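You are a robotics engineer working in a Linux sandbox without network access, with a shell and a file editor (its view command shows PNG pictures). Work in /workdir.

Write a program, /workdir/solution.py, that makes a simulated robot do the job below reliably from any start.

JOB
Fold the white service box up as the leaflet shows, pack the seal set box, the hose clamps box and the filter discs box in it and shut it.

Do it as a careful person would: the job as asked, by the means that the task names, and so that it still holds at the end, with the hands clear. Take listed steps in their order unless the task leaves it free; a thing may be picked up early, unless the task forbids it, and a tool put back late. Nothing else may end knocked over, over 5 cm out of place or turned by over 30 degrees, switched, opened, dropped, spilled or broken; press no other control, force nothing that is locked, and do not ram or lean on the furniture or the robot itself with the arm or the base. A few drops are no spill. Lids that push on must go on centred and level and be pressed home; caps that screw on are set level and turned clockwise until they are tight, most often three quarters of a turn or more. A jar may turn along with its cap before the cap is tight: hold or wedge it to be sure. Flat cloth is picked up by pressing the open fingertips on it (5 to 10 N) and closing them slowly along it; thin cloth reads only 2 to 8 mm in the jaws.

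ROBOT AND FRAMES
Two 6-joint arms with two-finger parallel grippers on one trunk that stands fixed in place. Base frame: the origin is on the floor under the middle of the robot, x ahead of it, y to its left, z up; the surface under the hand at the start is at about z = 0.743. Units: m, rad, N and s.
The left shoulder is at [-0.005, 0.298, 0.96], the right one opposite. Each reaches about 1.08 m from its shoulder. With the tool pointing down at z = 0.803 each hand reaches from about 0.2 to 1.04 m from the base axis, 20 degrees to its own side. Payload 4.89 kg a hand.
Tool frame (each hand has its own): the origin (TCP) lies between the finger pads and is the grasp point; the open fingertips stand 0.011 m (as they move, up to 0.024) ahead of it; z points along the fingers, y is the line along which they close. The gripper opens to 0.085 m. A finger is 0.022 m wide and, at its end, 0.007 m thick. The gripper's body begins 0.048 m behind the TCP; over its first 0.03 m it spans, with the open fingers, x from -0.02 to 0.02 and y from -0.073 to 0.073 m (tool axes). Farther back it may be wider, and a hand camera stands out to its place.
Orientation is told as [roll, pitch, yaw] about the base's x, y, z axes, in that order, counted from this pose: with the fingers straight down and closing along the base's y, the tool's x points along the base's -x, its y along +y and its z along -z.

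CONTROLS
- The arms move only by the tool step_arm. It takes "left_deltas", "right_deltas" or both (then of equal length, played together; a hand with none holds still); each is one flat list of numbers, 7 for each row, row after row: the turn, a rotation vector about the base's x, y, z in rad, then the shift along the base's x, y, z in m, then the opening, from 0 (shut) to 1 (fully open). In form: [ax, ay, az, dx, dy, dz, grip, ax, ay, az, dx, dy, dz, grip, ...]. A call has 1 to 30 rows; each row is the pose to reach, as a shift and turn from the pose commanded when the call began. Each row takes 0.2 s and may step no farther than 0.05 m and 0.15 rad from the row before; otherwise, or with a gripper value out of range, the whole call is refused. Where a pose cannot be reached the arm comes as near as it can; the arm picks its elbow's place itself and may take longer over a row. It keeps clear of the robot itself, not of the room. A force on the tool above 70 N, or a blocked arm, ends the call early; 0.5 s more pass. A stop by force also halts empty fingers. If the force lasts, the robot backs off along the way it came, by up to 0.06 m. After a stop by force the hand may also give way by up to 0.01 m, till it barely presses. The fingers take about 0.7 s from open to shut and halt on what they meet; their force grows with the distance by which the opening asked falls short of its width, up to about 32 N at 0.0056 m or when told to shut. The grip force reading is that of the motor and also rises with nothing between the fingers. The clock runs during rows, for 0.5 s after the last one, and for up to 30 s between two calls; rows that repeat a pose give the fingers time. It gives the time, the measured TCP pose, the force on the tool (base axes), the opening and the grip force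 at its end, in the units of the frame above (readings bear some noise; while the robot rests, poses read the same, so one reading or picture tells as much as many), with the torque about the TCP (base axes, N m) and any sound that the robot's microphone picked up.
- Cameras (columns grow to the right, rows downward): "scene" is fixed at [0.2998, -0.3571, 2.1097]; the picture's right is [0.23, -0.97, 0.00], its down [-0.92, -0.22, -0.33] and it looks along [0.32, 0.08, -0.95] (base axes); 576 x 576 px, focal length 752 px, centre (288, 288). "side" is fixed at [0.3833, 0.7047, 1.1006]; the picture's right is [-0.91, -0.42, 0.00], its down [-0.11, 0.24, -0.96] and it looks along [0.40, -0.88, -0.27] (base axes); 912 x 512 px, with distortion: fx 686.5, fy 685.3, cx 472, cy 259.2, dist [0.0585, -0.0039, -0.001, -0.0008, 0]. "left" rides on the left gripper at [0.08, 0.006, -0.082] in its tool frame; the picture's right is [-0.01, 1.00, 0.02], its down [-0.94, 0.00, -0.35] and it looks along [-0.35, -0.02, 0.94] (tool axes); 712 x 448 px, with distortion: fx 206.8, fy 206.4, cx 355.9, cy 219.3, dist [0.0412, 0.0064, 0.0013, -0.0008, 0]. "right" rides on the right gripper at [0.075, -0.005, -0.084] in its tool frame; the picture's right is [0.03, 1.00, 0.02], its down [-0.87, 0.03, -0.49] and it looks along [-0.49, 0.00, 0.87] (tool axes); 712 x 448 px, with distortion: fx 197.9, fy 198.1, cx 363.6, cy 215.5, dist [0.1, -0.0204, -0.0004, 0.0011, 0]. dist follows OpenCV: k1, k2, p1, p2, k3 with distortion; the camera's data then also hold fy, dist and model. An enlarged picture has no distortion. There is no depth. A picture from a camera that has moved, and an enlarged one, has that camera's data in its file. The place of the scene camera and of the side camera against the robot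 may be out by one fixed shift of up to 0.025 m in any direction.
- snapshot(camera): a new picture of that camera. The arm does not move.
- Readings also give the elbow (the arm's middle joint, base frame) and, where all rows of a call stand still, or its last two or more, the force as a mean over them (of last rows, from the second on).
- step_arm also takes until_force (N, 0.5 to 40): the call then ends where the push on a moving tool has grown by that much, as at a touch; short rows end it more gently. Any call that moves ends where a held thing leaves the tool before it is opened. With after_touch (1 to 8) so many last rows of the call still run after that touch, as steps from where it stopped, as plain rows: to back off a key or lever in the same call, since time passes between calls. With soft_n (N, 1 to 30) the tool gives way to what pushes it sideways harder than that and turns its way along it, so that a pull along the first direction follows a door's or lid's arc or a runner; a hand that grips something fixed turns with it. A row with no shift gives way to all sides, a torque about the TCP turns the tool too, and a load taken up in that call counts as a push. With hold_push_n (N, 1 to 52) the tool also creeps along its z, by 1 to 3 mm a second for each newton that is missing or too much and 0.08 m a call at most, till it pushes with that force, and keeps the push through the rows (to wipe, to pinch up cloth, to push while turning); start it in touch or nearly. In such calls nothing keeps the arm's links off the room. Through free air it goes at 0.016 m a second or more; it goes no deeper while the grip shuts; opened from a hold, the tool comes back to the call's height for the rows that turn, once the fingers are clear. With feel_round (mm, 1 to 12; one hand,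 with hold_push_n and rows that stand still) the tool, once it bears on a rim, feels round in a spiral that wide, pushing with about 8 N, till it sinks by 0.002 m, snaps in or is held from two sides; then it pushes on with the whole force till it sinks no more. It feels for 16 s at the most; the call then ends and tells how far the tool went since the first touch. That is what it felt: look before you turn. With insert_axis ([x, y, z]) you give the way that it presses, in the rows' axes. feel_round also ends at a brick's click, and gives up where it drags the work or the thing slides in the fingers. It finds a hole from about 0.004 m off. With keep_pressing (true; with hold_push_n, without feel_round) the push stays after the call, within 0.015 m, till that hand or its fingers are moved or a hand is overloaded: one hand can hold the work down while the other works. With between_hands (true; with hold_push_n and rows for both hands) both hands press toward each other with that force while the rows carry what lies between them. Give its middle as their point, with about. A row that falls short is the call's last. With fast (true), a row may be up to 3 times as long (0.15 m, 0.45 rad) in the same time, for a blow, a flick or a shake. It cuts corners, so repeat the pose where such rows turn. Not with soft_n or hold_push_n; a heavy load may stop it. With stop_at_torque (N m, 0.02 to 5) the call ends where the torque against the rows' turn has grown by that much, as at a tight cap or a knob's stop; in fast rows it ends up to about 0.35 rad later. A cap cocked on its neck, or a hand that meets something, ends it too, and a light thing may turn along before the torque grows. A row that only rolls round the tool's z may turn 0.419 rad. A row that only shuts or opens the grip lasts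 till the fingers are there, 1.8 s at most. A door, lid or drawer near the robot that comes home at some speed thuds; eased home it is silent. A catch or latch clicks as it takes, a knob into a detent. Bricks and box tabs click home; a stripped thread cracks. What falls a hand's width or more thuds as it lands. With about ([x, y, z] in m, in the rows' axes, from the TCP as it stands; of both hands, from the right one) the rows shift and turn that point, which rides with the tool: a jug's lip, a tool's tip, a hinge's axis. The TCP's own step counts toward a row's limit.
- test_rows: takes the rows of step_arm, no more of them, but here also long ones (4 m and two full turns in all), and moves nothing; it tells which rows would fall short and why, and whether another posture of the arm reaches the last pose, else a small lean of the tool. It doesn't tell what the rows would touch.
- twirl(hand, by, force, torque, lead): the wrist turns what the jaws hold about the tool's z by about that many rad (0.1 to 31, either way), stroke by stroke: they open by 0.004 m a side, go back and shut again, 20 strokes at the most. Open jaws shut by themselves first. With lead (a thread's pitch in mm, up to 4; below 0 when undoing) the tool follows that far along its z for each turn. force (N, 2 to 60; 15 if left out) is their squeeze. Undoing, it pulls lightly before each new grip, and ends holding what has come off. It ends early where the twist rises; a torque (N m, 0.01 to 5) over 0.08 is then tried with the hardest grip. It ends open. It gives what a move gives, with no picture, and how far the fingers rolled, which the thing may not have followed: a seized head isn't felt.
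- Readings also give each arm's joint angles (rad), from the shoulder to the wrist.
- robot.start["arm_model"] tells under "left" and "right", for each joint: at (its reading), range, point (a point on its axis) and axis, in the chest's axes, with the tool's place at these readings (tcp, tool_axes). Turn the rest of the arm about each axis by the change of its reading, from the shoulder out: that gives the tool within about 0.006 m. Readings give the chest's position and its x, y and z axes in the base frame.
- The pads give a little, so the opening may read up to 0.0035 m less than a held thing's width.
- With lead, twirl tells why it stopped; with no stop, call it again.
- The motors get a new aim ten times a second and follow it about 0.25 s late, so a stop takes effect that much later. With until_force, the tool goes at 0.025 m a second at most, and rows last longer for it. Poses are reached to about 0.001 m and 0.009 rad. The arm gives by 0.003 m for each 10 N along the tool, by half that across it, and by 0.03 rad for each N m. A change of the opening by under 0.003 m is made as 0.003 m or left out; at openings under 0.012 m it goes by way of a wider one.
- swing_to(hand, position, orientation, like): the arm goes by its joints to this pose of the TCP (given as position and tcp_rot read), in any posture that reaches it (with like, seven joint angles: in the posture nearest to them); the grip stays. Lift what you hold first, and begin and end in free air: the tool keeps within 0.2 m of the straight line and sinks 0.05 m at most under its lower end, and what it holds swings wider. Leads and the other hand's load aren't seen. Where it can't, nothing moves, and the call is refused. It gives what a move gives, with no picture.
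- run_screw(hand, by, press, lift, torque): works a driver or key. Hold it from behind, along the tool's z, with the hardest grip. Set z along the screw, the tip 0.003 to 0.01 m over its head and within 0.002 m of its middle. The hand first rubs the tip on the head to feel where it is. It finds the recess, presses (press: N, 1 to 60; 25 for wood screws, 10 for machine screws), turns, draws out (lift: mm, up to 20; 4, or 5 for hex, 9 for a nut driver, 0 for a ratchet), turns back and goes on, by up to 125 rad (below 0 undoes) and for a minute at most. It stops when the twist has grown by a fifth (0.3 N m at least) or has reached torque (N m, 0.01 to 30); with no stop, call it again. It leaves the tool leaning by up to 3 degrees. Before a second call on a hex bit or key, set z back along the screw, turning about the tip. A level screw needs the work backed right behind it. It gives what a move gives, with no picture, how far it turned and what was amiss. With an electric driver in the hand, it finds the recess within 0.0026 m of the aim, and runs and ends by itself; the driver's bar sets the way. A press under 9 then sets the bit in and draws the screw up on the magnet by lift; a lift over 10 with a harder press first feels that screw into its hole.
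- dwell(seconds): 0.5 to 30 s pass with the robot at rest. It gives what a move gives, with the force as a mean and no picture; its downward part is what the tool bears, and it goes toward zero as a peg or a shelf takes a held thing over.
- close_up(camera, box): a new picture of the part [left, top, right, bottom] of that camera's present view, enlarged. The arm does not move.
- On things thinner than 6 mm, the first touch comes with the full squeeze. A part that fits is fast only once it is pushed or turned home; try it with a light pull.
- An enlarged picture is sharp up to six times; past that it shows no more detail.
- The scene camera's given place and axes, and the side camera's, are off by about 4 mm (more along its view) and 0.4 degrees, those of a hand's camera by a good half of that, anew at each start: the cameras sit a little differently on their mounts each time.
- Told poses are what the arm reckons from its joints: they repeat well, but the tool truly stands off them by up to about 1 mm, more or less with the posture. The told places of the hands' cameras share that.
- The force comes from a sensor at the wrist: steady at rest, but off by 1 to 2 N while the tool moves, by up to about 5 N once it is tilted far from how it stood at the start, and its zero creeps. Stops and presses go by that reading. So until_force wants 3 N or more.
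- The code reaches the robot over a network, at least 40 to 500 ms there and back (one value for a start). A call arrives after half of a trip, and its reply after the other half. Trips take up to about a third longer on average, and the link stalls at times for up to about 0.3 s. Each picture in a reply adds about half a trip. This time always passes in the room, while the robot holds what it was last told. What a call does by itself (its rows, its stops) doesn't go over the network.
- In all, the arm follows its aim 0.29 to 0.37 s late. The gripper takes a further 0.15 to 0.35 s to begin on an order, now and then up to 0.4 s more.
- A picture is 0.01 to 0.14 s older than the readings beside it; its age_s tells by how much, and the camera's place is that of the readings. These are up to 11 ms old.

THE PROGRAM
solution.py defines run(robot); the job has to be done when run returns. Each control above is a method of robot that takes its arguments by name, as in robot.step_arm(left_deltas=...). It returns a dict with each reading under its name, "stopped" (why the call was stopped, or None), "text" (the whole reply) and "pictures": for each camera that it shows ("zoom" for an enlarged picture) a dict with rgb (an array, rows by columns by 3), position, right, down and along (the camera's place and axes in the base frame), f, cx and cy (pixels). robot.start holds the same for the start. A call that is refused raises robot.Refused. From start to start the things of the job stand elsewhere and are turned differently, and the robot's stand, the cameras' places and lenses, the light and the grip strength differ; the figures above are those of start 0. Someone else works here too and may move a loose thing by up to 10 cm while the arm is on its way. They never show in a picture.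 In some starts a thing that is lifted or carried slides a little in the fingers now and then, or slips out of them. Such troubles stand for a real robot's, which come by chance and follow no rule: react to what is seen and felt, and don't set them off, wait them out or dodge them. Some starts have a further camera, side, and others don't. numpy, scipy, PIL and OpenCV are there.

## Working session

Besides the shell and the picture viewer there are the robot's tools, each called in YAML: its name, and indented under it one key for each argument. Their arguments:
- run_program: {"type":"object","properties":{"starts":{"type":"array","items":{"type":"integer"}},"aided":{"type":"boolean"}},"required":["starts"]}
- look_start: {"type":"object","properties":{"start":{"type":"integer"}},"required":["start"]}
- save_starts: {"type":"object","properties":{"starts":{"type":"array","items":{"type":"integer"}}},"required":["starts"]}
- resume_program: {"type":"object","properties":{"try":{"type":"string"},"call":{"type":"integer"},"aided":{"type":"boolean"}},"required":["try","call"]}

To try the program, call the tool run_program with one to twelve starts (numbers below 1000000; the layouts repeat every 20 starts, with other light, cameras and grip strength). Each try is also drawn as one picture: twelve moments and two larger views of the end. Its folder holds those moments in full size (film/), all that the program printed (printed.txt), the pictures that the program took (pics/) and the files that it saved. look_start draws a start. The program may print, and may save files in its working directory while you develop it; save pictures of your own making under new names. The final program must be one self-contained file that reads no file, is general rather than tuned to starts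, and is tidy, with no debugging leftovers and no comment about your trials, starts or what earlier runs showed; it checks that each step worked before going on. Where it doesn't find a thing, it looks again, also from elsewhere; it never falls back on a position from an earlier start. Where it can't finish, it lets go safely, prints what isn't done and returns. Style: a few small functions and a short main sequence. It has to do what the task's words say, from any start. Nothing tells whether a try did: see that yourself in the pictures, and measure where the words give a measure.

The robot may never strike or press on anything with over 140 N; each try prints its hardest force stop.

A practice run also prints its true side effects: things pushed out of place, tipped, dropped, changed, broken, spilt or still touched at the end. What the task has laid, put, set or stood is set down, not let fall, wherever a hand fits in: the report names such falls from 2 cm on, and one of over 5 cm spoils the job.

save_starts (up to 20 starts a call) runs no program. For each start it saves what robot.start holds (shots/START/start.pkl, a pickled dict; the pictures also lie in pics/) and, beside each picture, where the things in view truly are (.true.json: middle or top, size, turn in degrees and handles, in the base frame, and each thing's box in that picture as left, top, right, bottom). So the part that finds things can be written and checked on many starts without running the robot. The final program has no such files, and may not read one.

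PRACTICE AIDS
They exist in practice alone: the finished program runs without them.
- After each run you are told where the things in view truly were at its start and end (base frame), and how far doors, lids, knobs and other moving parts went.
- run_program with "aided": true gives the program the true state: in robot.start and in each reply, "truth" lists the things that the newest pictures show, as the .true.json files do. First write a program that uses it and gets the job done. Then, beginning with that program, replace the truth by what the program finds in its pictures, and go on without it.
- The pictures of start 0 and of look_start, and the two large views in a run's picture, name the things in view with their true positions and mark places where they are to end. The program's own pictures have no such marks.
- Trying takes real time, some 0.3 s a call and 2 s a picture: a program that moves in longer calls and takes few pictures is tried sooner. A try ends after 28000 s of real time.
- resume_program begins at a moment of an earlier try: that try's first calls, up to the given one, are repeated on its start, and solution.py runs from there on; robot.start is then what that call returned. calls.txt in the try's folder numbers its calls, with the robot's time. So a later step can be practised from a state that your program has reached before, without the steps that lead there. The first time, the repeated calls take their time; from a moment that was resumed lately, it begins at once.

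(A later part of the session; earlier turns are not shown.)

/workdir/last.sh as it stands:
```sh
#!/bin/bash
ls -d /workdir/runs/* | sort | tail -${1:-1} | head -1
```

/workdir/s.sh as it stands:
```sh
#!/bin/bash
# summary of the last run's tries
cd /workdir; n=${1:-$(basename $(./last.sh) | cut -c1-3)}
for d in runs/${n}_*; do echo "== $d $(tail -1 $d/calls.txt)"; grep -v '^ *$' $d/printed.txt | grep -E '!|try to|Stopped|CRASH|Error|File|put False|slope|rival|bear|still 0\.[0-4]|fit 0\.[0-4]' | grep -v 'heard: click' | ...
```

run_program:
  starts: [47,40,41,42,43,44,45,48]
  aided: true

```text
start 47: the program ran to its end; ended at 1129 s after 437 calls; force stops 1, the hardest at 70 N; side effects: none; picture: runs/070_start47/film.png
truly, at the start (base frame, m): white service box middle [0.696, -0.045, 0.741], turned 52.0 degrees; seal set box middle [0.823, -0.39, 0.749], turned -166.0 degrees; white service box inside top [0.694, -0.044, 0.743], turned 52.0 degrees; hose clamps box middle [0.966, -0.161, 0.749], turned 172.0 degrees; filter discs box middle [0.743, -0.282, 0.749], turned -25.0 degrees; white service box lid middle [0.528, 0.087, 0.741], turned to -0.0 degrees (shut 90.0, open 0.0); white service box back wall middle [0.61, 0.023, 0.741], turned to -0.0 degrees (shut 90.0, open 0.0); white service box right lid wing middle [0.595, 0.177, 0.741], turned to 0.0 degrees (shut 90.0, open 0.0); white service box lid flap middle [0.451, 0.149, 0.741], turned to -0.0 degrees (shut 90.0, open 0.0); white service box left lid wing middle [0.457, 0.002, 0.741], turned to 0.0 degrees (shut 90.0, open 0.0); white service box right back ear middle [0.692, 0.116, 0.741], turned to 0.0 degrees (shut 90.0, open 0.0); white service box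 left back ear middle [0.538, -0.079, 0.741], turned to 0.0 degrees (shut 90.0, open 0.0); white service box left front ear middle [0.699, -0.206, 0.741], turned to -0.0 degrees (shut 90.0, open 0.0); white service box right side middle [0.773, 0.052, 0.741], turned to -0.0 degrees (shut 90.0, open 0.0); white service box left side middle [0.619, -0.143, 0.741], turned to -0.0 degrees (shut 90.0, open 0.0); white service box front wall middle [0.781, -0.113, 0.741], turned to -0.0 degrees (shut 90.0, open 0.0)
truly, at the end (base frame, m): white service box middle [0.621, -0.039, 0.741], turned 38.0 degrees; seal set box middle [0.581, -0.067, 0.752], turned -52.0 degrees; white service box inside top [0.62, -0.038, 0.743], turned 38.0 degrees; hose clamps box middle [0.62, 0.005, 0.752], turned -143.0 degrees; filter discs box middle [0.655, -0.042, 0.752], turned -142.0 degrees; white service box lid middle [0.617, -0.033, 0.805], turned to 92.8 degrees (shut 90.0, open 0.0); white service box back wall middle [0.574, 0.022, 0.774], turned to 88.2 degrees (shut 90.0, open 0.0); white service box left back ear middle [0.528, -0.019, 0.774], turned to 90.9 degrees (shut 90.0, open 0.0); white service box right back ear middle [0.626, 0.057, 0.774], turned to 90.8 degrees (shut 90.0, open 0.0); white service box left lid wing middle [0.552, -0.088, 0.781], turned to 94.5 degrees (shut 90.0, open 0.0); white service box right lid wing middle [0.686, 0.016, 0.781], turned to 94.7 degrees (shut 90.0, open 0.0); white service box wall top middle [0.666, -0.097, 0.807], turned to 88.3 degrees (shut 90.0, open 0.0); white service box left side middle [0.549, -0.095, 0.774], turned to 89.5 degrees (shut 90.0, open 0.0); white service box right side middle [0.694, 0.017, 0.774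], turned to 89.5 degrees (shut 90.0, open 0.0); white service box lid flap middle [0.661, -0.091, 0.776], turned to 87.2 degrees (shut 90.0, open 0.0); white service box front wall middle [0.668, -0.1, 0.774], turned to 89.6 degrees (shut 90.0, open 0.0)
truly, parts that move: white service box lid turns from 90 (shut) to 0 (open) degrees: -0 at the start, -0 to 92.8 on the way, 92.8 at the end; white service box back wall turns from 90 (shut) to 0 (open) degrees: -0 at the start, -0 to 90.4 on the way, 88.2 at the end; white service box right lid wing turns from 90 (shut) to 0 (open) degrees: 0 at the start, 0 to 161.2 on the way, 94.7 at the end; white service box lid flap turns from 90 (shut) to 0 (open) degrees: -0 at the start, -0 to 114.9 on the way, 87.2 at the end; white service box left lid wing turns from 90 (shut) to 0 (open) degrees: 0 at the start, 0 to 160.8 on the way, 94.5 at the end; white service box right back ear turns from 90 (shut) to 0 (open) degrees: 0 at the start, -28.6 to 159.6 on the way, 90.8 at the end; white service box left back ear turns from 90 (shut) to 0 (open) degrees: 0 at the start, -42.6 to 160.6 on the way, 90.9 at the end; white service box left front ear turns from 90 (shut) to 0 (open) degrees: -0 at the start, -42.6 to 159.7 on the way, 89.6 at the end

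start 40: the program ran to its end; ended at 1333 s after 537 calls; force stops 0; side effects: none; picture: runs/070_start40/film.png
truly, at the start (base frame, m): white service box middle [0.679, -0.151, 0.745], turned -32.0 degrees; seal set box middle [0.77, -0.555, 0.752], turned -166.0 degrees; white service box inside top [0.68, -0.149, 0.746], turned -32.0 degrees; hose clamps box middle [0.725, -0.455, 0.753], turned 131.0 degrees; filter discs box middle [0.6, -0.465, 0.752], turned 48.0 degrees; white service box left side middle [0.573, -0.086, 0.745], turned to -0.0 degrees (shut 90.0, open 0.0); white service box left front ear middle [0.519, -0.173, 0.745], turned to -0.0 degrees (shut 90.0, open 0.0); white service box left back ear middle [0.627, 0.002, 0.745], turned to 0.0 degrees (shut 90.0, open 0.0); white service box front wall middle [0.621, -0.244, 0.745], turned to -0.0 degrees (shut 90.0, open 0.0); white service box wall top middle [0.602, -0.274, 0.745], turned to -0.0 degrees (shut 90.0, open 0.0); white service box back wall middle [0.736, -0.058, 0.745], turned to -0.0 degrees (shut 90.0, open 0.0); white service box left lid wing middle [0.698, 0.092, 0.745], turned to 0.0 degrees (shut 90.0, open 0.0); white service box inner wall middle [0.584, -0.304, 0.745], turned to -0.0 degrees (shut 90.0, open 0.0); white service box lid middle [0.791, 0.031, 0.745], turned to -0.0 degrees (shut 90.0, open 0.0); white service box right side middle [0.784, -0.216, 0.745], turned to -0.0 degrees (shut 90.0, open 0.0); white service box right front ear middle [0.73, -0.303, 0.745], turned to -0.0 degrees (shut 90.0, open 0.0)
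truly, at the end (base frame, m): white service box middle [0.702, 0.072, 0.745], turned -14.0 degrees; seal set box middle [0.653, 0.085, 0.755], turned -104.0 degrees; white service box inside top [0.702, 0.074, 0.746], turned -14.0 degrees; hose clamps box middle [0.738, 0.1, 0.756], turned 166.0 degrees; filter discs box middle [0.721, 0.041, 0.755], turned -104.0 degrees; white service box lid middle [0.703, 0.079, 0.807], turned to 94.0 degrees (shut 90.0, open 0.0); white service box back wall middle [0.721, 0.147, 0.778], turned to 88.3 degrees (shut 90.0, open 0.0); white service box right back ear middle [0.78, 0.128, 0.778], turned to 89.8 degrees (shut 90.0, open 0.0); white service box left back ear middle [0.66, 0.158, 0.778], turned to 90.8 degrees (shut 90.0, open 0.0); white service box wall top middle [0.684, 0.001, 0.81], turned to 88.1 degrees (shut 90.0, open 0.0); white service box right lid wing middle [0.785, 0.055, 0.782], turned to 94.5 degrees (shut 90.0, open 0.0); white service box left lid wing middle [0.621, 0.097, 0.783], turned to 95.0 degrees (shut 90.0, open 0.0); white service box right side middle [0.791, 0.049, 0.778], turned to 89.7 degrees (shut 90.0, open 0.0); white service box left side middle [0.613, 0.095, 0.778], turned to 89.8 degrees (shut 90.0, open 0.0); white service box front wall middle [0.683, -0.002, 0.778], turned to 89.6 degrees (shut 90.0, open 0.0); white service box lid flap middle [0.686, 0.009, 0.776], turned to 85.9 degrees (shut 90.0, open 0.0)
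truly, parts that move: white service box left side turns from 90 (shut) to 0 (open) degrees: -0 at the start, -0 to 150.9 on the way, 89.8 at the end; white service box left front ear turns from 90 (shut) to 0 (open) degrees: -0 at the start, -43.6 to 159.1 on the way, 89.6 at the end; white service box left back ear turns from 90 (shut) to 0 (open) degrees: 0 at the start, -43.5 to 159.1 on the way, 90.8 at the end; white service box front wall turns from 90 (shut) to 0 (open) degrees: -0 at the start, -0 to 90.4 on the way, 89.6 at the end; white service box wall top turns from 90 (shut) to 0 (open) degrees: -0 at the start, -0 to 96.6 on the way, 88.1 at the end; white service box back wall turns from 90 (shut) to 0 (open) degrees: -0 at the start, -0 to 90.5 on the way, 88.3 at the end; white service box left lid wing turns from 90 (shut) to 0 (open) degrees: 0 at the start, 0 to 161.7 on the way, 95 at the end; white service box inner wall turns from 90 (shut) to 0 (open) degrees: -0 at the start, -0 to 109.3 on the way, 91.3 at the end

start 41: the program ran to its end; ended at 400 s after 151 calls; force stops 0; side effects: none; picture: runs/070_start41/film.png
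truly, at the start (base frame, m): white service box middle [0.452, -0.092, 0.741], turned -25.0 degrees; seal set box middle [0.629, -0.43, 0.748], turned -105.0 degrees; white service box inside top [0.453, -0.091, 0.742], turned -25.0 degrees; hose clamps box middle [0.481, -0.509, 0.748], turned -125.0 degrees; filter discs box middle [0.547, -0.635, 0.749], turned 88.0 degrees; white service box right back ear middle [0.608, -0.052, 0.741], turned to 0.0 degrees (shut 90.0, open 0.0); white service box back wall middle [0.498, 0.007, 0.741], turned to -0.0 degrees (shut 90.0, open 0.0); white service box right side middle [0.564, -0.145, 0.741], turned to -0.0 degrees (shut 90.0, open 0.0); white service box right lid wing middle [0.645, 0.056, 0.741], turned to 0.0 degrees (shut 90.0, open 0.0); white service box lid middle [0.543, 0.101, 0.741], turned to -0.0 degrees (shut 90.0, open 0.0); white service box left back ear middle [0.384, 0.053, 0.741], turned to 0.0 degrees (shut 90.0, open 0.0); white service box right front ear middle [0.52, -0.238, 0.741], turned to -0.0 degrees (shut 90.0, open 0.0); white service box front wall middle [0.405, -0.191, 0.741], turned to -0.0 degrees (shut 90.0, open 0.0); leaflet middle [0.818, 0.126, 0.872], turned -88.0 degrees; white service box left side middle [0.34, -0.039, 0.741], turned to -0.0 degrees (shut 90.0, open 0.0); white service box left lid wing middle [0.443, 0.151, 0.741], turned to 0.0 degrees (shut 90.0, open 0.0)
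truly, at the end (base frame, m): white service box middle [0.464, -0.078, 0.741], turned -5.0 degrees; seal set box middle [0.629, -0.43, 0.748], turned -105.0 degrees; white service box inside top [0.464, -0.076, 0.742], turned -5.0 degrees; hose clamps box middle [0.481, -0.509, 0.748], turned -125.0 degrees; filter discs box middle [0.547, -0.635, 0.749], turned 88.0 degrees; white service box right side middle [0.557, -0.086, 0.773], turned to 86.8 degrees (shut 90.0, open 0.0); white service box right front ear middle [0.557, -0.188, 0.773], turned to -18.1 degrees (shut 90.0, open 0.0); white service box right back ear middle [0.575, 0.014, 0.773], turned to -18.1 degrees (shut 90.0, open 0.0); white service box front wall middle [0.454, -0.186, 0.741], turned to 0.0 degrees (shut 90.0, open 0.0); white service box wall top middle [0.451, -0.222, 0.741], turned to 0.0 degrees (shut 90.0, open 0.0); white service box back wall middle [0.474, 0.031, 0.741], turned to 0.0 degrees (shut 90.0, open 0.0); white service box inner wall middle [0.448, -0.257, 0.741], turned to 0.0 degrees (shut 90.0, open 0.0); white service box left front ear middle [0.331, -0.169, 0.741], turned to -0.0 degrees (shut 90.0, open 0.0); white service box left side middle [0.34, -0.066, 0.741], turned to 0.6 degrees (shut 90.0, open 0.0); white service box left back ear middle [0.35, 0.036, 0.741], turned to 0.0 degrees (shut 90.0, open 0.0); white service box lid middle [0.483, 0.135, 0.741], turned to -0.0 degrees (shut 90.0, open 0.0)
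truly, parts that move: white service box right back ear turns from 90 (shut) to 0 (open) degrees: 0 at the start, -39.3 to 0 on the way, -18.1 at the end; white service box back wall turns from 90 (shut) to 0 (open) degrees: -0 at the start, -0 to -0 on the way, 0 at the end; white service box right side turns from 90 (shut) to 0 (open) degrees: -0 at the start, -0 to 149.9 on the way, 86.8 at the end; white service box right lid wing turns from 90 (shut) to 0 (open) degrees: 0 at the start, 0 to 0 on the way, 0 at the end; white service box lid turns from 90 (shut) to 0 (open) degrees: -0 at the start, -0 to -0 on the way, -0 at the end; white service box left back ear turns from 90 (shut) to 0 (open) degrees: 0 at the start, 0 to 0 on the way, 0 at the end; white service box right front ear turns from 90 (shut) to 0 (open) degrees: -0 at the start, -39.4 to -0 on the way, -18.1 at the end; white service box front wall turns from 90 (shut) to 0 (open) degrees: -0 at the start, -0 to -0 on the way, 0 at the end

start 42: the program ran to its end; ended at 1093 s after 444 calls; force stops 0; side effects: none; picture: runs/070_start42/film.png
truly, at the start (base frame, m): white service box middle [0.732, -0.122, 0.732], turned -3.0 degrees; seal set box middle [0.639, -0.434, 0.74], turned -177.0 degrees; white service box inside top [0.732, -0.121, 0.734], turned -3.0 degrees; hose clamps box middle [0.809, -0.402, 0.739], turned 60.0 degrees; filter discs box middle [0.549, -0.335, 0.739], turned -91.0 degrees; white service box left back ear middle [0.613, -0.014, 0.732], turned to 0.0 degrees (shut 90.0, open 0.0); white service box left lid wing middle [0.631, 0.1, 0.732], turned to 0.0 degrees (shut 90.0, open 0.0); white service box inner wall middle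 [0.723, -0.303, 0.732], turned to -0.0 degrees (shut 90.0, open 0.0); white service box left side middle [0.608, -0.116, 0.732], turned to -0.0 degrees (shut 90.0, open 0.0); white service box back wall middle [0.737, -0.013, 0.732], turned to -0.0 degrees (shut 90.0, open 0.0); white service box wall top middle [0.725, -0.267, 0.732], turned to -0.0 degrees (shut 90.0, open 0.0); white service box lid middle [0.742, 0.091, 0.732], turned to -0.0 degrees (shut 90.0, open 0.0); white service box left front ear middle [0.603, -0.219, 0.732], turned to -0.0 degrees (shut 90.0, open 0.0); white service box front wall middle [0.727, -0.231, 0.732], turned to -0.0 degrees (shut 90.0, open 0.0); white service box lid flap middle [0.747, 0.19, 0.732], turned to -0.0 degrees (shut 90.0, open 0.0)
truly, at the end (base frame, m): white service box middle [0.609, 0.047, 0.732], turned -6.0 degrees; seal set box middle [0.558, 0.052, 0.743], turned -96.0 degrees; white service box inside top [0.609, 0.049, 0.734], turned -6.0 degrees; hose clamps box middle [0.642, 0.079, 0.742], turned 174.0 degrees; filter discs box middle [0.632, 0.019, 0.742], turned 84.0 degrees; white service box lid middle [0.61, 0.054, 0.795], turned to 93.3 degrees (shut 90.0, open 0.0); white service box back wall middle [0.617, 0.124, 0.765], turned to 88.2 degrees (shut 90.0, open 0.0); white service box right back ear middle [0.679, 0.112, 0.765], turned to 90.9 degrees (shut 90.0, open 0.0); white service box left back ear middle [0.555, 0.126, 0.765], turned to 90.9 degrees (shut 90.0, open 0.0); white service box right lid wing middle [0.694, 0.042, 0.771], turned to 95.0 degrees (shut 90.0, open 0.0); white service box left lid wing middle [0.525, 0.06, 0.771], turned to 94.6 degrees (shut 90.0,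 open 0.0); white service box wall top middle [0.601, -0.026, 0.797], turned to 88.9 degrees (shut 90.0, open 0.0); white service box right side middle [0.7, 0.037, 0.765], turned to 89.6 degrees (shut 90.0, open 0.0); white service box left side middle [0.518, 0.057, 0.765], turned to 89.6 degrees (shut 90.0, open 0.0); white service box lid flap middle [0.602, -0.018, 0.765], turned to 86.7 degrees (shut 90.0, open 0.0); white service box inner wall middle [0.601, -0.022, 0.765], turned to 90.4 degrees (shut 90.0, open 0.0)
truly, parts that move: white service box left back ear turns from 90 (shut) to 0 (open) degrees: 0 at the start, -43.7 to 160.6 on the way, 90.9 at the end; white service box left lid wing turns from 90 (shut) to 0 (open) degrees: 0 at the start, 0 to 161.3 on the way, 94.6 at the end; white service box inner wall turns from 90 (shut) to 0 (open) degrees: -0 at the start, -0 to 109.7 on the way, 90.4 at the end; white service box left side turns from 90 (shut) to 0 (open) degrees: -0 at the start, -0 to 150.9 on the way, 89.6 at the end; white service box back wall turns from 90 (shut) to 0 (open) degrees: -0 at the start, -0 to 90.5 on the way, 88.2 at the end; white service box wall top turns from 90 (shut) to 0 (open) degrees: -0 at the start, -0 to 96.8 on the way, 88.9 at the end; white service box lid turns from 90 (shut) to 0 (open) degrees: -0 at the start, -0 to 93.3 on the way, 93.3 at the end; white service box left front ear turns from 90 (shut) to 0 (open) degrees: -0 at the start, -43.7 to 158.6 on the way, 89.6 at the end

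start 43: the program ran to its end; ended at 1096 s after 435 calls; force stops 0; side effects: none; picture: runs/070_start43/film.png
truly, at the start (base frame, m): white service box middle [0.646, 0.102, 0.734], turned 6.0 degrees; seal set box middle [0.606, -0.337, 0.741], turned 49.0 degrees; white service box inside top [0.645, 0.104, 0.735], turned 6.0 degrees; hose clamps box middle [0.832, -0.131, 0.741], turned -121.0 degrees; filter discs box middle [0.743, -0.172, 0.741], turned 56.0 degrees; white service box back wall middle [0.634, 0.21, 0.734], turned to -0.0 degrees (shut 90.0, open 0.0); white service box lid middle [0.623, 0.314, 0.734], turned to -0.0 degrees (shut 90.0, open 0.0); white service box left back ear middle [0.512, 0.191, 0.734], turned to 0.0 degrees (shut 90.0, open 0.0); white service box left lid wing middle [0.512, 0.306, 0.734], turned to 0.0 degrees (shut 90.0, open 0.0); white service box right back ear middle [0.758, 0.217, 0.734], turned to 0.0 degrees (shut 90.0, open 0.0); white service box right lid wing middle [0.734, 0.329, 0.734], turned to 0.0 degrees (shut 90.0, open 0.0); white service box lid flap middle [0.613, 0.413, 0.734], turned to -0.0 degrees (shut 90.0, open 0.0); white service box left side middle [0.522, 0.089, 0.734], turned to -0.0 degrees (shut 90.0, open 0.0); white service box right side middle [0.769, 0.115, 0.734], turned to -0.0 degrees (shut 90.0, open 0.0); white service box front wall middle [0.657, -0.007, 0.734], turned to -0.0 degrees (shut 90.0, open 0.0); white service box left front ear middle [0.533, -0.013, 0.734], turned to -0.0 degrees (shut 90.0, open 0.0)
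truly, at the end (base frame, m): white service box middle [0.644, 0.095, 0.734], turned 0.0 degrees; seal set box middle [0.598, 0.095, 0.744], turned 91.0 degrees; white service box inside top [0.644, 0.097, 0.735], turned 0.0 degrees; hose clamps box middle [0.67, 0.132, 0.744], turned 0.0 degrees; filter discs box middle [0.669, 0.07, 0.744], turned -90.0 degrees; white service box lid middle [0.644, 0.102, 0.796], turned to 93.7 degrees (shut 90.0, open 0.0); white service box back wall middle [0.644, 0.173, 0.766], turned to 88.4 degrees (shut 90.0, open 0.0); white service box left back ear middle [0.582, 0.167, 0.766], turned to 91.7 degrees (shut 90.0, open 0.0); white service box right back ear middle [0.706, 0.168, 0.766], turned to 92.1 degrees (shut 90.0, open 0.0); white service box left lid wing middle [0.559, 0.099, 0.772], turned to 94.2 degrees (shut 90.0, open 0.0); white service box right lid wing middle [0.729, 0.1, 0.772], turned to 94.5 degrees (shut 90.0, open 0.0); white service box wall top middle [0.645, 0.022, 0.799], turned to 89.1 degrees (shut 90.0, open 0.0); white service box left side middle [0.553, 0.095, 0.766], turned to 90.2 degrees (shut 90.0, open 0.0); white service box right side middle [0.736, 0.096, 0.766], turned to 89.7 degrees (shut 90.0, open 0.0); white service box lid flap middle [0.645, 0.03, 0.766], turned to 86.2 degrees (shut 90.0, open 0.0); white service box inner wall middle [0.645, 0.026, 0.767], turned to 90.3 degrees (shut 90.0, open 0.0)
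truly, parts that move: white service box back wall turns from 90 (shut) to 0 (open) degrees: -0 at the start, -0 to 90.4 on the way, 88.4 at the end; white service box lid turns from 90 (shut) to 0 (open) degrees: -0 at the start, -0 to 93.7 on the way, 93.7 at the end; white service box left back ear turns from 90 (shut) to 0 (open) degrees: 0 at the start, -40.5 to 158.6 on the way, 91.7 at the end; white service box left lid wing turns from 90 (shut) to 0 (open) degrees: 0 at the start, 0 to 160.5 on the way, 94.2 at the end; white service box right back ear turns from 90 (shut) to 0 (open) degrees: 0 at the start, -27.9 to 160.3 on the way, 92.1 at the end; white service box right lid wing turns from 90 (shut) to 0 (open) degrees: 0 at the start, 0 to 161 on the way, 94.5 at the end; white service box lid flap turns from 90 (shut) to 0 (open) degrees: -0 at the start, -0 to 109.5 on the way, 86.2 at the end; white service box left side turns from 90 (shut) to 0 (open) degrees: -0 at the start, -0 to 150.1 on the way, 90.2 at the end

start 44: the program ran to its end; ended at 1282 s after 512 calls; force stops 0; side effects: none; picture: runs/070_start44/film.png
truly, at the start (base frame, m): white service box middle [0.518, 0.146, 0.75], turned 33.0 degrees; seal set box middle [0.624, -0.171, 0.757], turned -28.0 degrees; white service box inside top [0.517, 0.147, 0.751], turned 33.0 degrees; hose clamps box middle [0.773, -0.231, 0.758], turned 124.0 degrees; filter discs box middle [0.624, -0.262, 0.757], turned -9.0 degrees; white service box right back ear middle [0.566, 0.299, 0.75], turned to 0.0 degrees (shut 90.0, open 0.0); white service box right side middle [0.622, 0.213, 0.75], turned to -0.0 degrees (shut 90.0, open 0.0); white service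 box back wall middle [0.459, 0.237, 0.75], turned to -0.0 degrees (shut 90.0, open 0.0); white service box right lid wing middle [0.494, 0.388, 0.75], turned to 0.0 degrees (shut 90.0, open 0.0); white service box right front ear middle [0.678, 0.127, 0.75], turned to -0.0 degrees (shut 90.0, open 0.0); leaflet middle [0.812, 0.465, 0.881], turned -72.0 degrees; white service box lid middle [0.402, 0.324, 0.75], turned to -0.0 degrees (shut 90.0, open 0.0); white service box front wall middle [0.578, 0.054, 0.75], turned to -0.0 degrees (shut 90.0, open 0.0); white service box wall top middle [0.597, 0.024, 0.75], turned to -0.0 degrees (shut 90.0, open 0.0); white service box left back ear middle [0.358, 0.164, 0.75], turned to 0.0 degrees (shut 90.0, open 0.0); white service box left side middle [0.414, 0.078, 0.75], turned to -0.0 degrees (shut 90.0, open 0.0)
truly, at the end (base frame, m): white service box middle [0.575, 0.143, 0.75], turned 13.0 degrees; seal set box middle [0.527, 0.133, 0.76], turned -76.0 degrees; white service box inside top [0.574, 0.145, 0.751], turned 13.0 degrees; hose clamps box middle [0.592, 0.186, 0.761], turned -167.0 degrees; filter discs box middle [0.606, 0.124, 0.76], turned -167.0 degrees; white service box lid middle [0.573, 0.15, 0.813], turned to 93.1 degrees (shut 90.0, open 0.0); white service box back wall middle [0.557, 0.219, 0.782], turned to 88.2 degrees (shut 90.0, open 0.0); white service box left back ear middle [0.498, 0.2, 0.782], turned to 90.1 degrees (shut 90.0, open 0.0); white service box right back ear middle [0.619, 0.229, 0.782], turned to 90.1 degrees (shut 90.0, open 0.0); white service box wall top middle [0.592, 0.072, 0.815], turned to 88.6 degrees (shut 90.0, open 0.0); white service box left lid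 wing middle [0.491, 0.128, 0.788], turned to 94.3 degrees (shut 90.0, open 0.0); white service box right lid wing middle [0.657, 0.166, 0.788], turned to 94.8 degrees (shut 90.0, open 0.0); white service box left side middle [0.485, 0.122, 0.782], turned to 89.5 degrees (shut 90.0, open 0.0); white service box right side middle [0.664, 0.164, 0.782], turned to 89.5 degrees (shut 90.0, open 0.0); white service box lid flap middle [0.59, 0.08, 0.784], turned to 86.9 degrees (shut 90.0, open 0.0); white service box front wall middle [0.592, 0.068, 0.782], turned to 89.6 degrees (shut 90.0, open 0.0)
truly, parts that move: white service box right back ear turns from 90 (shut) to 0 (open) degrees: 0 at the start, -27.9 to 159.5 on the way, 90.1 at the end; white service box right side turns from 90 (shut) to 0 (open) degrees: -0 at the start, -0 to 147.2 on the way, 89.5 at the end; white service box back wall turns from 90 (shut) to 0 (open) degrees: -0 at the start, -0 to 90.4 on the way, 88.2 at the end; white service box right lid wing turns from 90 (shut) to 0 (open) degrees: 0 at the start, 0 to 161.4 on the way, 94.8 at the end; white service box right front ear turns from 90 (shut) to 0 (open) degrees: -0 at the start, -27.9 to 160.3 on the way, 89.6 at the end; white service box lid turns from 90 (shut) to 0 (open) degrees: -0 at the start, -0 to 93.1 on the way, 93.1 at the end; white service box front wall turns from 90 (shut) to 0 (open) degrees: -0 at the start, -0 to 90.5 on the way, 89.6 at the end; white service box wall top turns from 90 (shut) to 0 (open) degrees: -0 at the start, -1.1 to 96.9 on the way, 88.6 at the end

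start 45: the program ran to its end; ended at 1248 s after 461 calls; force stops 0; side effects: none; picture: runs/070_start45/film.png
truly, at the start (base frame, m): white service box middle [0.629, 0.098, 0.744], turned -21.0 degrees; seal set box middle [0.573, -0.334, 0.751], turned -20.0 degrees; white service box inside top [0.63, 0.1, 0.746], turned -21.0 degrees; hose clamps box middle [0.643, -0.252, 0.752], turned 22.0 degrees; filter discs box middle [0.511, -0.171, 0.752], turned -162.0 degrees; white service box back wall middle [0.668, 0.201, 0.744], turned to -0.0 degrees (shut 90.0, open 0.0); white service box left back ear middle [0.55, 0.239, 0.744], turned to 0.0 degrees (shut 90.0, open 0.0); white service box left side middle [0.513, 0.143, 0.744], turned to -0.0 degrees (shut 90.0, open 0.0); white service box lid middle [0.705, 0.298, 0.744], turned to -0.0 degrees (shut 90.0, open 0.0); white service box left lid wing middle [0.602, 0.341, 0.744], turned to 0.0 degrees (shut 90.0, open 0.0); white service box right back ear middle [0.781, 0.15, 0.744], turned to 0.0 degrees (shut 90.0, open 0.0); white service box inner wall middle [0.565, -0.07, 0.744], turned to -0.0 degrees (shut 90.0, open 0.0); white service box right side middle [0.745, 0.054, 0.744], turned to -0.0 degrees (shut 90.0, open 0.0); white service box right lid wing middle [0.81, 0.261, 0.744], turned to 0.0 degrees (shut 90.0, open 0.0); white service box front wall middle [0.59, -0.004, 0.744], turned to -0.0 degrees (shut 90.0, open 0.0); white service box left front ear middle [0.477, 0.047, 0.744], turned to -0.0 degrees (shut 90.0, open 0.0)
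truly, at the end (base frame, m): white service box middle [0.55, 0.168, 0.744], turned -1.0 degrees; seal set box middle [0.501, 0.17, 0.754], turned 90.0 degrees; white service box inside top [0.55, 0.17, 0.746], turned -1.0 degrees; hose clamps box middle [0.578, 0.204, 0.755], turned 0.0 degrees; filter discs box middle [0.573, 0.142, 0.755], turned -1.0 degrees; white service box lid middle [0.55, 0.175, 0.807], turned to 93.8 degrees (shut 90.0, open 0.0); white service box back wall middle [0.551, 0.246, 0.777], turned to 88.3 degrees (shut 90.0, open 0.0); white service box left back ear middle [0.488, 0.241, 0.777], turned to 91.8 degrees (shut 90.0, open 0.0); white service box right back ear middle [0.613, 0.24, 0.777], turned to 91.8 degrees (shut 90.0, open 0.0); white service box wall top middle [0.549, 0.095, 0.809], turned to 89.5 degrees (shut 90.0, open 0.0); white service box left lid wing middle [0.465, 0.173, 0.782], turned to 94.4 degrees (shut 90.0, open 0.0); white service box right lid wing middle [0.635, 0.171, 0.782], turned to 94.4 degrees (shut 90.0, open 0.0); white service box left side middle [0.458, 0.169, 0.777], turned to 89.8 degrees (shut 90.0, open 0.0); white service box right side middle [0.641, 0.167, 0.777], turned to 89.7 degrees (shut 90.0, open 0.0); white service box lid flap middle [0.549, 0.103, 0.776], turned to 86.2 degrees (shut 90.0, open 0.0); white service box front wall middle [0.549, 0.091, 0.777], turned to 89.6 degrees (shut 90.0, open 0.0)
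truly, parts that move: white service box back wall turns from 90 (shut) to 0 (open) degrees: -0 at the start, -0 to 90.5 on the way, 88.3 at the end; white service box left back ear turns from 90 (shut) to 0 (open) degrees: 0 at the start, -37.2 to 160.2 on the way, 91.8 at the end; white service box left side turns from 90 (shut) to 0 (open) degrees: -0 at the start, -0 to 149.3 on the way, 89.8 at the end; white service box lid turns from 90 (shut) to 0 (open) degrees: -0 at the start, -0 to 93.8 on the way, 93.8 at the end; white service box left lid wing turns from 90 (shut) to 0 (open) degrees: 0 at the start, 0 to 160.3 on the way, 94.4 at the end; white service box right back ear turns from 90 (shut) to 0 (open) degrees: 0 at the start, -33.9 to 159.3 on the way, 91.8 at the end; white service box inner wall turns from 90 (shut) to 0 (open) degrees: -0 at the start, -0 to 109.1 on the way, 89.9 at the end; white service box right side turns from 90 (shut) to 0 (open) degrees: -0 at the start, -0 to 148.6 on the way, 89.7 at the end

start 48: the program ran to its end; ended at 593 s after 205 calls; force stops 0; side effects: none; picture: runs/070_start48/film.png
truly, at the start (base frame, m): white service box middle [0.539, 0.133, 0.749], turned -5.0 degrees; seal set box middle [0.786, -0.253, 0.756], turned -58.0 degrees; white service box inside top [0.539, 0.135, 0.75], turned -5.0 degrees; hose clamps box middle [0.549, -0.241, 0.756], turned -34.0 degrees; filter discs box middle [0.758, -0.083, 0.756], turned 95.0 degrees; white service box back wall middle [0.549, 0.242, 0.749], turned to -0.0 degrees (shut 90.0, open 0.0); white service box right back ear middle [0.672, 0.224, 0.749], turned to 0.0 degrees (shut 90.0, open 0.0); white service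 box right side middle [0.663, 0.122, 0.749], turned to -0.0 degrees (shut 90.0, open 0.0); white service box lid middle [0.558, 0.346, 0.749], turned to -0.0 degrees (shut 90.0, open 0.0); white service box left back ear middle [0.425, 0.247, 0.749], turned to 0.0 degrees (shut 90.0, open 0.0); white service box left side middle [0.415, 0.145, 0.749], turned to -0.0 degrees (shut 90.0, open 0.0); white service box right lid wing middle [0.67, 0.339, 0.749], turned to 0.0 degrees (shut 90.0, open 0.0); white service box inner wall middle [0.523, -0.046, 0.749], turned to -0.0 degrees (shut 90.0, open 0.0); white service box front wall middle [0.529, 0.025, 0.749], turned to -0.0 degrees (shut 90.0, open 0.0); white service box left lid wing middle [0.448, 0.359, 0.749], turned to 0.0 degrees (shut 90.0, open 0.0); white service box right front ear middle [0.653, 0.02, 0.749], turned to -0.0 degrees (shut 90.0, open 0.0)
truly, at the end (base frame, m): white service box middle [0.568, 0.14, 0.749], turned 10.0 degrees; seal set box middle [0.786, -0.253, 0.756], turned -58.0 degrees; white service box inside top [0.567, 0.142, 0.75], turned 10.0 degrees; hose clamps box middle [0.549, -0.241, 0.756], turned -34.0 degrees; filter discs box middle [0.758, -0.083, 0.756], turned 95.0 degrees; white service box inner wall middle [0.593, -0.008, 0.806], turned to 0.4 degrees (shut 90.0, open 0.0); white service box wall top middle [0.591, 0.003, 0.772], turned to 54.0 degrees (shut 90.0, open 0.0); white service box right front ear middle [0.642, 0.08, 0.782], turned to 93.2 degrees (shut 90.0, open 0.0); white service box left front ear middle [0.517, 0.059, 0.782], turned to 93.9 degrees (shut 90.0, open 0.0); white service box front wall middle [0.586, 0.034, 0.759], turned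 to 17.9 degrees (shut 90.0, open 0.0); white service box right back ear middle [0.618, 0.221, 0.782], turned to 93.2 degrees (shut 90.0, open 0.0); white service box left back ear middle [0.493, 0.2, 0.782], turned to 93.3 degrees (shut 90.0, open 0.0); white service box right side middle [0.659, 0.156, 0.781], turned to 88.0 degrees (shut 90.0, open 0.0); white service box left side middle [0.476, 0.125, 0.781], turned to 88.4 degrees (shut 90.0, open 0.0); white service box back wall middle [0.549, 0.248, 0.749], turned to -0.0 degrees (shut 90.0, open 0.0); white service box lid middle [0.532, 0.35, 0.749], turned to 0.0 degrees (shut 90.0, open 0.0)
truly, parts that move: white service box back wall turns from 90 (shut) to 0 (open) degrees: -0 at the start, -0 to -0 on the way, -0 at the end; white service box right back ear turns from 90 (shut) to 0 (open) degrees: 0 at the start, -40.1 to 160.1 on the way, 93.2 at the end; white service box right side turns from 90 (shut) to 0 (open) degrees: -0 at the start, -0 to 150.1 on the way, 88 at the end; white service box lid turns from 90 (shut) to 0 (open) degrees: -0 at the start, -0 to -0 on the way, 0 at the end; white service box left back ear turns from 90 (shut) to 0 (open) degrees: 0 at the start, -41.8 to 160 on the way, 93.3 at the end; white service box left side turns from 90 (shut) to 0 (open) degrees: -0 at the start, -0 to 150.5 on the way, 88.4 at the end; white service box right lid wing turns from 90 (shut) to 0 (open) degrees: 0 at the start, 0 to 0 on the way, 0 at the end; white service box inner wall turns from 90 (shut) to 0 (open) degrees: -0 at the start, -1.6 to 14.2 on the way, 0.4 at the end
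```

```bash
cd /workdir; ./s.sh | head -70
```

```text
== runs/070_start40 537 1333.0 s snapshot
   ! 145 stopped in row 18 (right hand): the held thing left the tool; the commanded pose is now the measured one
   ! 146 stopped in row 5 (right hand): the held thing left the tool; the commanded pose is now the measured one
70.35:0.7 69.95:1.3 69.90:2.0 69.85:0.5 69.80:2.0 69.75:1.5 69.70:2.0 69.65:2.2 69.60:2.0 69.55:1.7 69.50:2.1 69.45:2.0 69.40:1.9    ! 272 stopped in row 2 (right hand): 
69.35:1.2    ! 273 stopped in row 2 (right hand): the held thing left the tool; the commanded pose is now the measured one
   slope -2.5 0.99025315
== runs/070_start41 151 400.1 s snapshot
The try to raise a side wall did not work.
The try to raise a side wall did not work.
The try to raise a side wall did not work.
The try to raise a side wall did not work.
The try to raise a side wall did not work.
The try to raise a side wall did not work.
The try to raise a side wall did not work.
Stopped: could not raise a side wall. Not done: raise a side wall, fold an ear in, fold an ear in, fold an ear in, fold an ear in, raise the front wall, lock the inner wa
== runs/070_start42 444 1093.1 s snapshot
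   slope -1.0 0.99053013
== runs/070_start43 435 1095.6 s snapshot
46.60:1.2 46.25:1.5 46.20:2.1 46.15:1.6    ! 387 stopped in row 2 (right hand): the held thing left the tool; the commanded pose is now the measured one
   slope -3.0 0.984247
== runs/070_start44 512 1282.1 s snapshot
The try to raise the front wall did not work.
   slope -1.0 0.94883853
== runs/070_start45 461 1247.2 s snapshot
   bear -4.197921026798326
   slope -2.5 0.99032646
== runs/070_start47 437 1129.1 s snapshot
   ! 164 stopped in row 15 (left hand): the force on the tool passed its limit at 70 N (the readings are from after the stop); the commanded pose is now the measured one
The try to raise the back wall broke off: stopped in row 15 (left hand): the force on the tool passed its limit at 70 N (the readings are from after the stop); the comman
   slope -1.0 0.9878327
== runs/070_start48 205 593.2 s snapshot
The try to raise the front wall did not work.
The try to raise the front wall did not work.
The try to raise the front wall did not work.
The try to raise the front wall did not work.
Stopped: could not raise the front wall. Not done: raise the front wall, lock the inner wall, raise the back wall, lay the lid down, fold a wing in, fold a wing in, fold 
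```

```bash
cd /workdir; cp -r src keep/src_070; grep -v '^ *$' runs/070_start41/printed.txt | sed 's/B=.*//' | cut -c1-150 | head -52; echo; grep -v '^ *$' runs/070_start48/printed.txt | sed 's/B=.*//' | cut -c1-150 | tail -36 | head -32
```

```text
blank [0.6, 0.6, 0.61]
agreed 0.8619275461380724 [451.5 -91.8 738.3] -25.38799687215947 {'left': [-1.05, 1.63, -0.56, -0.19, -0.05, -0.02], 'right': [-1.23, -0.64, 1.15, 0.0
table 0.55 -5.0 -175 505 ratio 4.46
goal [ 180. -490.    0.] [ 20.1 186.5  88.   25.  120.  135.9 154.6 300.9]
   still 0.94 [ 0.3 -0.6  0. ]
level [np.float64(739.2139002903679), np.float64(738.8139482625513)]
[25] slid t=67 FL [ 0.1 -1.1  3.4] FR [ 0.3 -0.1  0.4] 
[29] look fit 0.93 moved [4.7 2.4] err [-0.1  0.3] -0.0
[36] look fit 0.90 moved [-0.1 -0.2] err [-0.2  0.2] -0.0
   push -0.9 2.6 [10.6  1.   1.8]
[41] first t=103 FL [-3.1  1.8 33.7] FR [ 0.9 -0.5  0.4] 
   push -0.9 2.6 [8.5 2.3 1.5]
[44] end t=114 FL [-2.7  1.5 33.1] FR [ 0.8 -0.2  0.7] 
[48] look fit 0.87 moved [-0.3 -0.8] err [-0.1 -0.1] -0.0 side1 73/0 ear11 -10/0 ear1-1 -12/0
The try to raise a side wall did not work.
   push -1.4 2.3 [ 8.8 -1.3  1.6]
[53] first t=138 FL [-2.7  0.7 32.9] FR [ 0.8 -0.4  0. ] 
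   push -1.4 3.0 [10.8  0.8  1.1]
[57] end t=150 FL [-2.4  1.  32.8] FR [ 0.8 -1.2  0.3] 
[61] look fit 0.86 moved [-0.3 -0.5] err [-0.3 -0.3] 0.0 side1 73/0 ear11 -10/0 ear1-1 -13/0
The try to raise a side wall did not work.
   push -1.2 2.2 [8.4 2.9 1.5]
[66] first t=174 FL [-2.9  1.  33.3] FR [ 0.9 -0.5 -0.4] 
   push -1.2 3.0 [10.3  1.5  0.8]
[70] end t=186 FL [-2.8  0.9 33. ] FR [ 0.8 -0.6  0.7] sR=4
[74] look fit 0.89 moved [-0.3 -0. ] err [-0.2  0.1] -0.1 side1 69/4 ear11 -12/0 ear1-1 -14/-0
The try to raise a side wall did not work.
   push -1.3 2.6 [ 8.3 -1.5  2. ]
[79] first t=210 FL [-2.4  0.9 33.1] FR [ 8.2 -2.1  0. ] sR=26 
   push -1.3 3.7 [9.9 1.  1.6]
[83] end t=223 FL [-2.6  0.7 32.9] FR [ 8.2 -1.3 13. ] sR=146 efR=-25 ebR=-25
[87] look fit 0.96 moved [-0.2 -0.1] err [-0.2  0.1] 0.0 side1 87/87 ear11 -18/-18 ear1-1 -22/-18
[94] look fit 0.95 moved [0.2 0.5] err [0.1 0.1] -0.1
   push -0.4 3.3 [-9.2 -0.8  4.6]
[99] first t=259 FL [ 0.7  0.1 31.9] FR [ 0.5 -0.5  0.1] sR=87 efR=-18 ebR=-18 
   push -0.4 4.5 [-9.7 -0.1  4.2]
[103] end t=272 FL [ 2.7  0.3 31. ] FR [ 0.3 -0.8  0.9] 
[107] look fit 0.95 moved [ 2.2 -0.5] err [ 0.5 -0.2] -0.1 side-1 4/0 ear-11 -3/0 ear-1-1 -12/-0
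The try to raise a side wall did not work.
   push -0.3 2.5 [-10.1  -0.7   4.2]
[112] first t=296 FL [ 2.9  0.6 31.4] FR [ 0.4 -0.7  0.1] sL=1 
   push -0.3 3.0 [-10.   -0.7   4.4]
[116] end t=308 FL [ 3.7  0.5 31.1] FR [-0.2 -0.7  0.4] sL=0 
[120] look fit 0.96 moved [ 0.3 -0.3] err [ 0.5 -0.4] -0.0 side-1 4/0 ear-11 -2/0 ear-1-1 -11/-0
The try to raise a side wall did not work.
   push -0.4 2.4 [-9.3  1.5  3.3]
[125] first t=332 FL [ 3.8  0.3 31. ] FR [ 0.3 -0.7  0. ] 
   push -0.4 3.3 [-10.7  -0.8   4.3]
[129] end t=344 FL [ 4.2  0.4 31.2] FR [ 0.1 -0.8  1.2] 
[133] look fit 0.94 moved [ 0.8 -0.2] err [ 0.7 -0.3] -0.1 side-1 5/0 ear-11 -3/0 ear-1-1 -13/-0
The try to raise a side wall did not work.
   push 0.0 2.9 [-10.8  -0.2   4.8]

[99] look fit 0.91 moved [-0.6 -1.2] err [-0.2 -1.2] -0.0
[101] end 1 t=294 FL [-2.  -0.6 -0.4] FR [-1.4  0.7 29.3] efL=94 ebR=160 
[107] look fit 0.92 moved [0.4 0.2] err [ 0.2 -0.8] 0.0 side1 88/88 ear11 93/93
[109] end 1 t=325 FL [-1.3 -1.1  0.6] FR [-0.5 -1.2 28.6] sL=79 sR=88 ebL=160 ebR=93
[115] look fit 0.98 moved [-0.7  0.2] err [-0.7 -0.7] -0.1 side-1 91/89 ear-11 93/93
[123] look fit 0.90 moved [-0.9  0.6] err [-0.4  0.9] 0.1
   push -0.7 2.2 [ -1.1 -10.8   4.3]
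[128] first t=380 FL [-3.6  0.2 32.2] FR [-0.6 -5.3  0.9] sL=88 ebL=93 fw=16 wt=17 iw=14 
   push -0.7 2.2 [ -0.9 -10.7   4.4]
[132] up t=395 FL [-1.5 -0.  31.8] FR [-1.2 -2.5  1.1] fw=38 wt=90 iw=10 
[133] top t=399 FL [-1.9 -0.6 31.5] FR [-0.8  0.2  0.4] fw=14 wt=48 iw=0
[137] look fit 0.90 moved [-0.1  0.9] err [-0.5  1. ] -0.0 front 14/14 top 45/48 inner 4/0
The try to raise the front wall did not work.
   push -0.7 11.1 [-1.6 -2.6  3.4]
[145] first t=431 FL [-1.8 -0.5 32.2] FR [-0.5  0.4 -0.1] 
   push -0.7 20.9 [-1.  -2.9  4.5]
[153] up t=452 FL [-2.1 -0.4 31.7] FR [-0.4 -2.   0.8] fw=40 wt=92 iw=7
[154] top t=456 FL [-2.1 -1.1 32. ] FR [-0.6  0.   0.4] fw=17 wt=51 iw=0
[158] look fit 0.89 moved [ 0.4 -0.1] err [-0.1  0.9] 0.0 front 19/17 top 45/51 inner 4/0
The try to raise the front wall did not work.
   push -0.5 10.8 [ 0.5 -2.3  2.2]
[166] first t=488 FL [-2.1 -1.3 31.6] FR [-0.2 -0.3  0.3] 
   push -0.5 20.7 [-0.  -1.9  2.7]
[174] up t=509 FL [-1.7 -1.2 32. ] FR [ 0.3 -1.4  1.6] fw=40 wt=93 iw=7
[175] top t=513 FL [-1.9 -1.2 31.8] FR [-0.6 -0.3  0.4] fw=18 wt=54 iw=0
[179] look fit 0.88 moved [-0.2 -0.2] err [-0.2  1.2] -0.1 front 23/18 top 44/54 inner 4/0
The try to raise the front wall did not work.
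   push -1.2 10.3 [-0.5 -3.2  3.8]
[187] first t=544 FL [-1.7 -1.2 32. ] FR [-0.2 -0.3  0.5] 
   push -1.2 19.7 [-0.6 -2.9  4.2]
[195] up t=566 FL [-1.8 -1.2 31.6] FR [-0.1 -1.2  1.2] fw=38 wt=94 iw=6
[196] top t=570 FL [-1.8 -0.9 31.6] FR [-0.1  0.4  0.8] fw=18 wt=54 iw=0
```

```bash
cd /workdir; for d in runs/0{61,65,70}_*; do echo -n "${d#runs/} "; grep -v '^ *$' $d/printed.txt | grep -B4 -m1 '\] top t=' | sed -E 's/B=.*//; s/t=[0-9]+ FL \[[^]]*\] FR//; s/(s|e[bf])[LR]=[0-9-]+ //g; s/^\[[0-9]+\]//; s/ +/ /g' | tr -d '\n' | cut -c1-200; echo; done
```

```text
061_start22  push -1.4 1.5 [-0.2 -9. 3.7] first [ 0.9 -0.4 -0.4] fw=1  push -1.4 2.3 [-0.8 -9.2 5.8] up [ 0.2 -2.2 -1.3] fw=89 wt=6 iw=4  top [0.4 0.4 6.9] fw=90 wt=82 iw=11

061_start23  push -1.5 2.8 [ -0.3 -10.7 6.1] first [-0.1 -6.7 1.1] fw=16 wt=16 iw=14  push -1.5 2.8 [ 0.8 -9.2 5.2] up [ 0.6 -1.4 0.4] fw=88 wt=7 iw=4 top [ 0.1 -1.2 5.9] fw=89 wt=80 iw=10

061_start25  push -1.5 2.8 [ 0.3 -8.8 3.3] first [ 0.7 0.1 -0.2]  push -1.5 3.9 [-0.3 -9.6 3.5] up [ 1.2 -1.9 -0.2] fw=84 wt=16 iw=4  top [0.3 0.3 6.2] fw=90 wt=80 iw=10 

061_start26  push -2.6 3.0 [ 0.9 -10.3 5.9] first [ 1.3 -4.4 1.2] fw=17 wt=14 iw=13 push -2.6 3.0 [-0.4 -8.9 6. ] up [-0.3 -1.7 0.7] fw=88 wt=4 iw=4 top [1. 1. 5.9] fw=89 wt=79 iw=10

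061_start27 
061_start28  push -2.7 2.1 [-2.9 -9.5 5.2] first [-0.3 -5.8 0.5] fw=17 wt=14 iw=13  push -2.7 2.1 [-2. -8.9 4.6] up [ 0.5 -1.7 0.6] fw=88 wt=5 iw=4  top [-1.4 -0.4 5.9] fw=90 wt=79 iw=11

061_start29  push -1.7 2.6 [ 0.8 -9.5 5.7] first [ 0.8 -1.7 -0.2] fw=1 iw=1  push -1.7 3.3 [ -2.5 -10.8 6. ] up [ 2.1 -3.8 -0.4] fw=87 wt=4 iw=4 top [ 2. -1.1 5.5] fw=89 wt=82 iw=10

061_start39  push -1.2 2.9 [ -1.9 -10.7 4.9] first [-0.8 -1.4 -0.6] fw=1 iw=-1 push -1.2 2.9 [-1.3 -8.4 4.2] up [ 0.6 -1.6 -1.8] fw=0 wt=4 iw=-2 top [-1.2 -2.2 -0.5] 

065_start27  push -1.6 2.7 [-0.5 -9.4 2.7] first [ 0.3 -0.4 -0.6] fw=1 push -1.6 2.7 [ 1.4 -8.4 2.1] up [-1.4 -1.5 -0.1] fw=87 wt=8 iw=4 top [-1. 0.2 7.2] fw=90 wt=77 iw=11

065_start30  push -1.5 3.0 [ -2.3 -10.4 6.2] first [-0.3 -6. 1.6] fw=17 wt=15 iw=14 push -1.5 3.0 [ -1.5 -10.3 5.2] up [-0.6 -1.9 -0.2] fw=88 wt=6 iw=4 top [-2.6 -0.1 7.7] fw=90 wt=78 iw=11

065_start35  push -1.8 2.8 [ -0.6 -11.3 3.8] first [-2.7 2.1 27.9] fw=1 wt=1  push -1.8 2.8 [-1.2 -9.1 4.9] up [-2.1 2.2 28. ] fw=88 wt=6 iw=4  top [-1.2 2.1 27.7] fw=90 wt=83 iw=10

065_start36  push -1.3 2.3 [ -1.1 -10. 1.6] first [ 0.5 -0.5 -0.3] fw=1  push -1.3 2.3 [ 0.6 -8.2 1.7] up [-0.3 -3.2 0.2] fw=88 wt=5 iw=4 top [-0.2 0.9 5.4] fw=90 wt=81 iw=11

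065_start37  push -1.6 2.7 [ 1.2 -10.1 4. ] first [ 1. -0.3 -0.7] fw=1 wt=-1 iw=-1  push -1.6 2.7 [-2.2 -9.3 4.5] up [ 0.9 -2.1 -0.6] fw=84 wt=17 iw=4 top [1.7 0.1 6.4] fw=90 wt=83 iw=10

065_start38  push -1.0 1.5 [-0.5 -9.4 5.6] first [-0.6 -3.9 0.7] fw=17 wt=14 iw=13 push -1.0 2.8 [ -0.9 -10.2 5.4] up [ 0.2 -2.2 -1.1] fw=88 wt=5 iw=4  top [-0.5 -0.4 6.6] fw=89 wt=81 iw=10

070_start40  push -2.7 3.8 [ 0.7 -10.6 4.3] first [ 0.4 -0.8 -0.4] fw=1  push -2.7 3.8 [ -1.4 -11.4 5.4] up [ 0.4 -2. -1.7] fw=88 wt=5 iw=4 top [ 1.4 -0.8 6.6] fw=90 wt=78 iw=10

070_start41 
070_start42  push -1.7 4.1 [ -1.1 -10.2 5.4] first [-0.3 -0.5 0.1] fw=1 wt=1  push -1.7 4.1 [ 0.1 -8.4 2.7] up [ 0.9 -0.8 -0.1] fw=87 wt=6 iw=4 top [-0. 0.2 6.4] fw=88 wt=82 iw=11

070_start43  push -3.0 3.7 [ -1.3 -10.4 4.2] first [-0.3 0.4 0. ] fw=1  push -3.0 3.7 [ -1.6 -10.4 4.6] up [ 1.1 -1.3 0.1] fw=88 wt=6 iw=4  top [-0.8 1.4 6.1] wt=79 iw=11

070_start44  push -1.7 1.5 [-1.6 -9.5 3.5] first [ 0.3 -0.4 -0.2] fw=1 wt=-1 iw=-1  push -1.7 2.1 [-1.5 -9.8 3.1] up [-0.4 -1. 0. ] fw=0 wt=2 iw=-2  top [-0.2 -0.3 0.2] 

070_start45  push -1.8 1.5 [ -1.9 -10.6 3.6] first [-0.3 -0.8 -0.4] fw=1 push -1.8 1.5 [-0.5 -8.5 3.1] up [-0.5 -2.5 0.9] fw=89 wt=4 iw=4 top [-1.2 -0.9 6.3] fw=90 wt=77 iw=11

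070_start47  push -3.1 1.5 [ 1.2 -7.7 2. ] first [-0.4 0. -0.8] fw=1  push -3.1 1.5 [ 0.9 -8.2 1.8] up [ 0.5 -1.5 -0.3] fw=89 wt=5 iw=4 top [-0.6 -0.3 4.9] fw=90 wt=78 iw=11

070_start48  push -0.7 2.2 [ -1.1 -10.8 4.3] first [-0.6 -5.3 0.9] fw=16 wt=17 iw=14  push -0.7 2.2 [ -0.9 -10.7 4.4] up [-1.2 -2.5 1.1] fw=38 wt=90 iw=10  top [-0.8 0.2 0.4] fw=14 wt=48 iw=0
```

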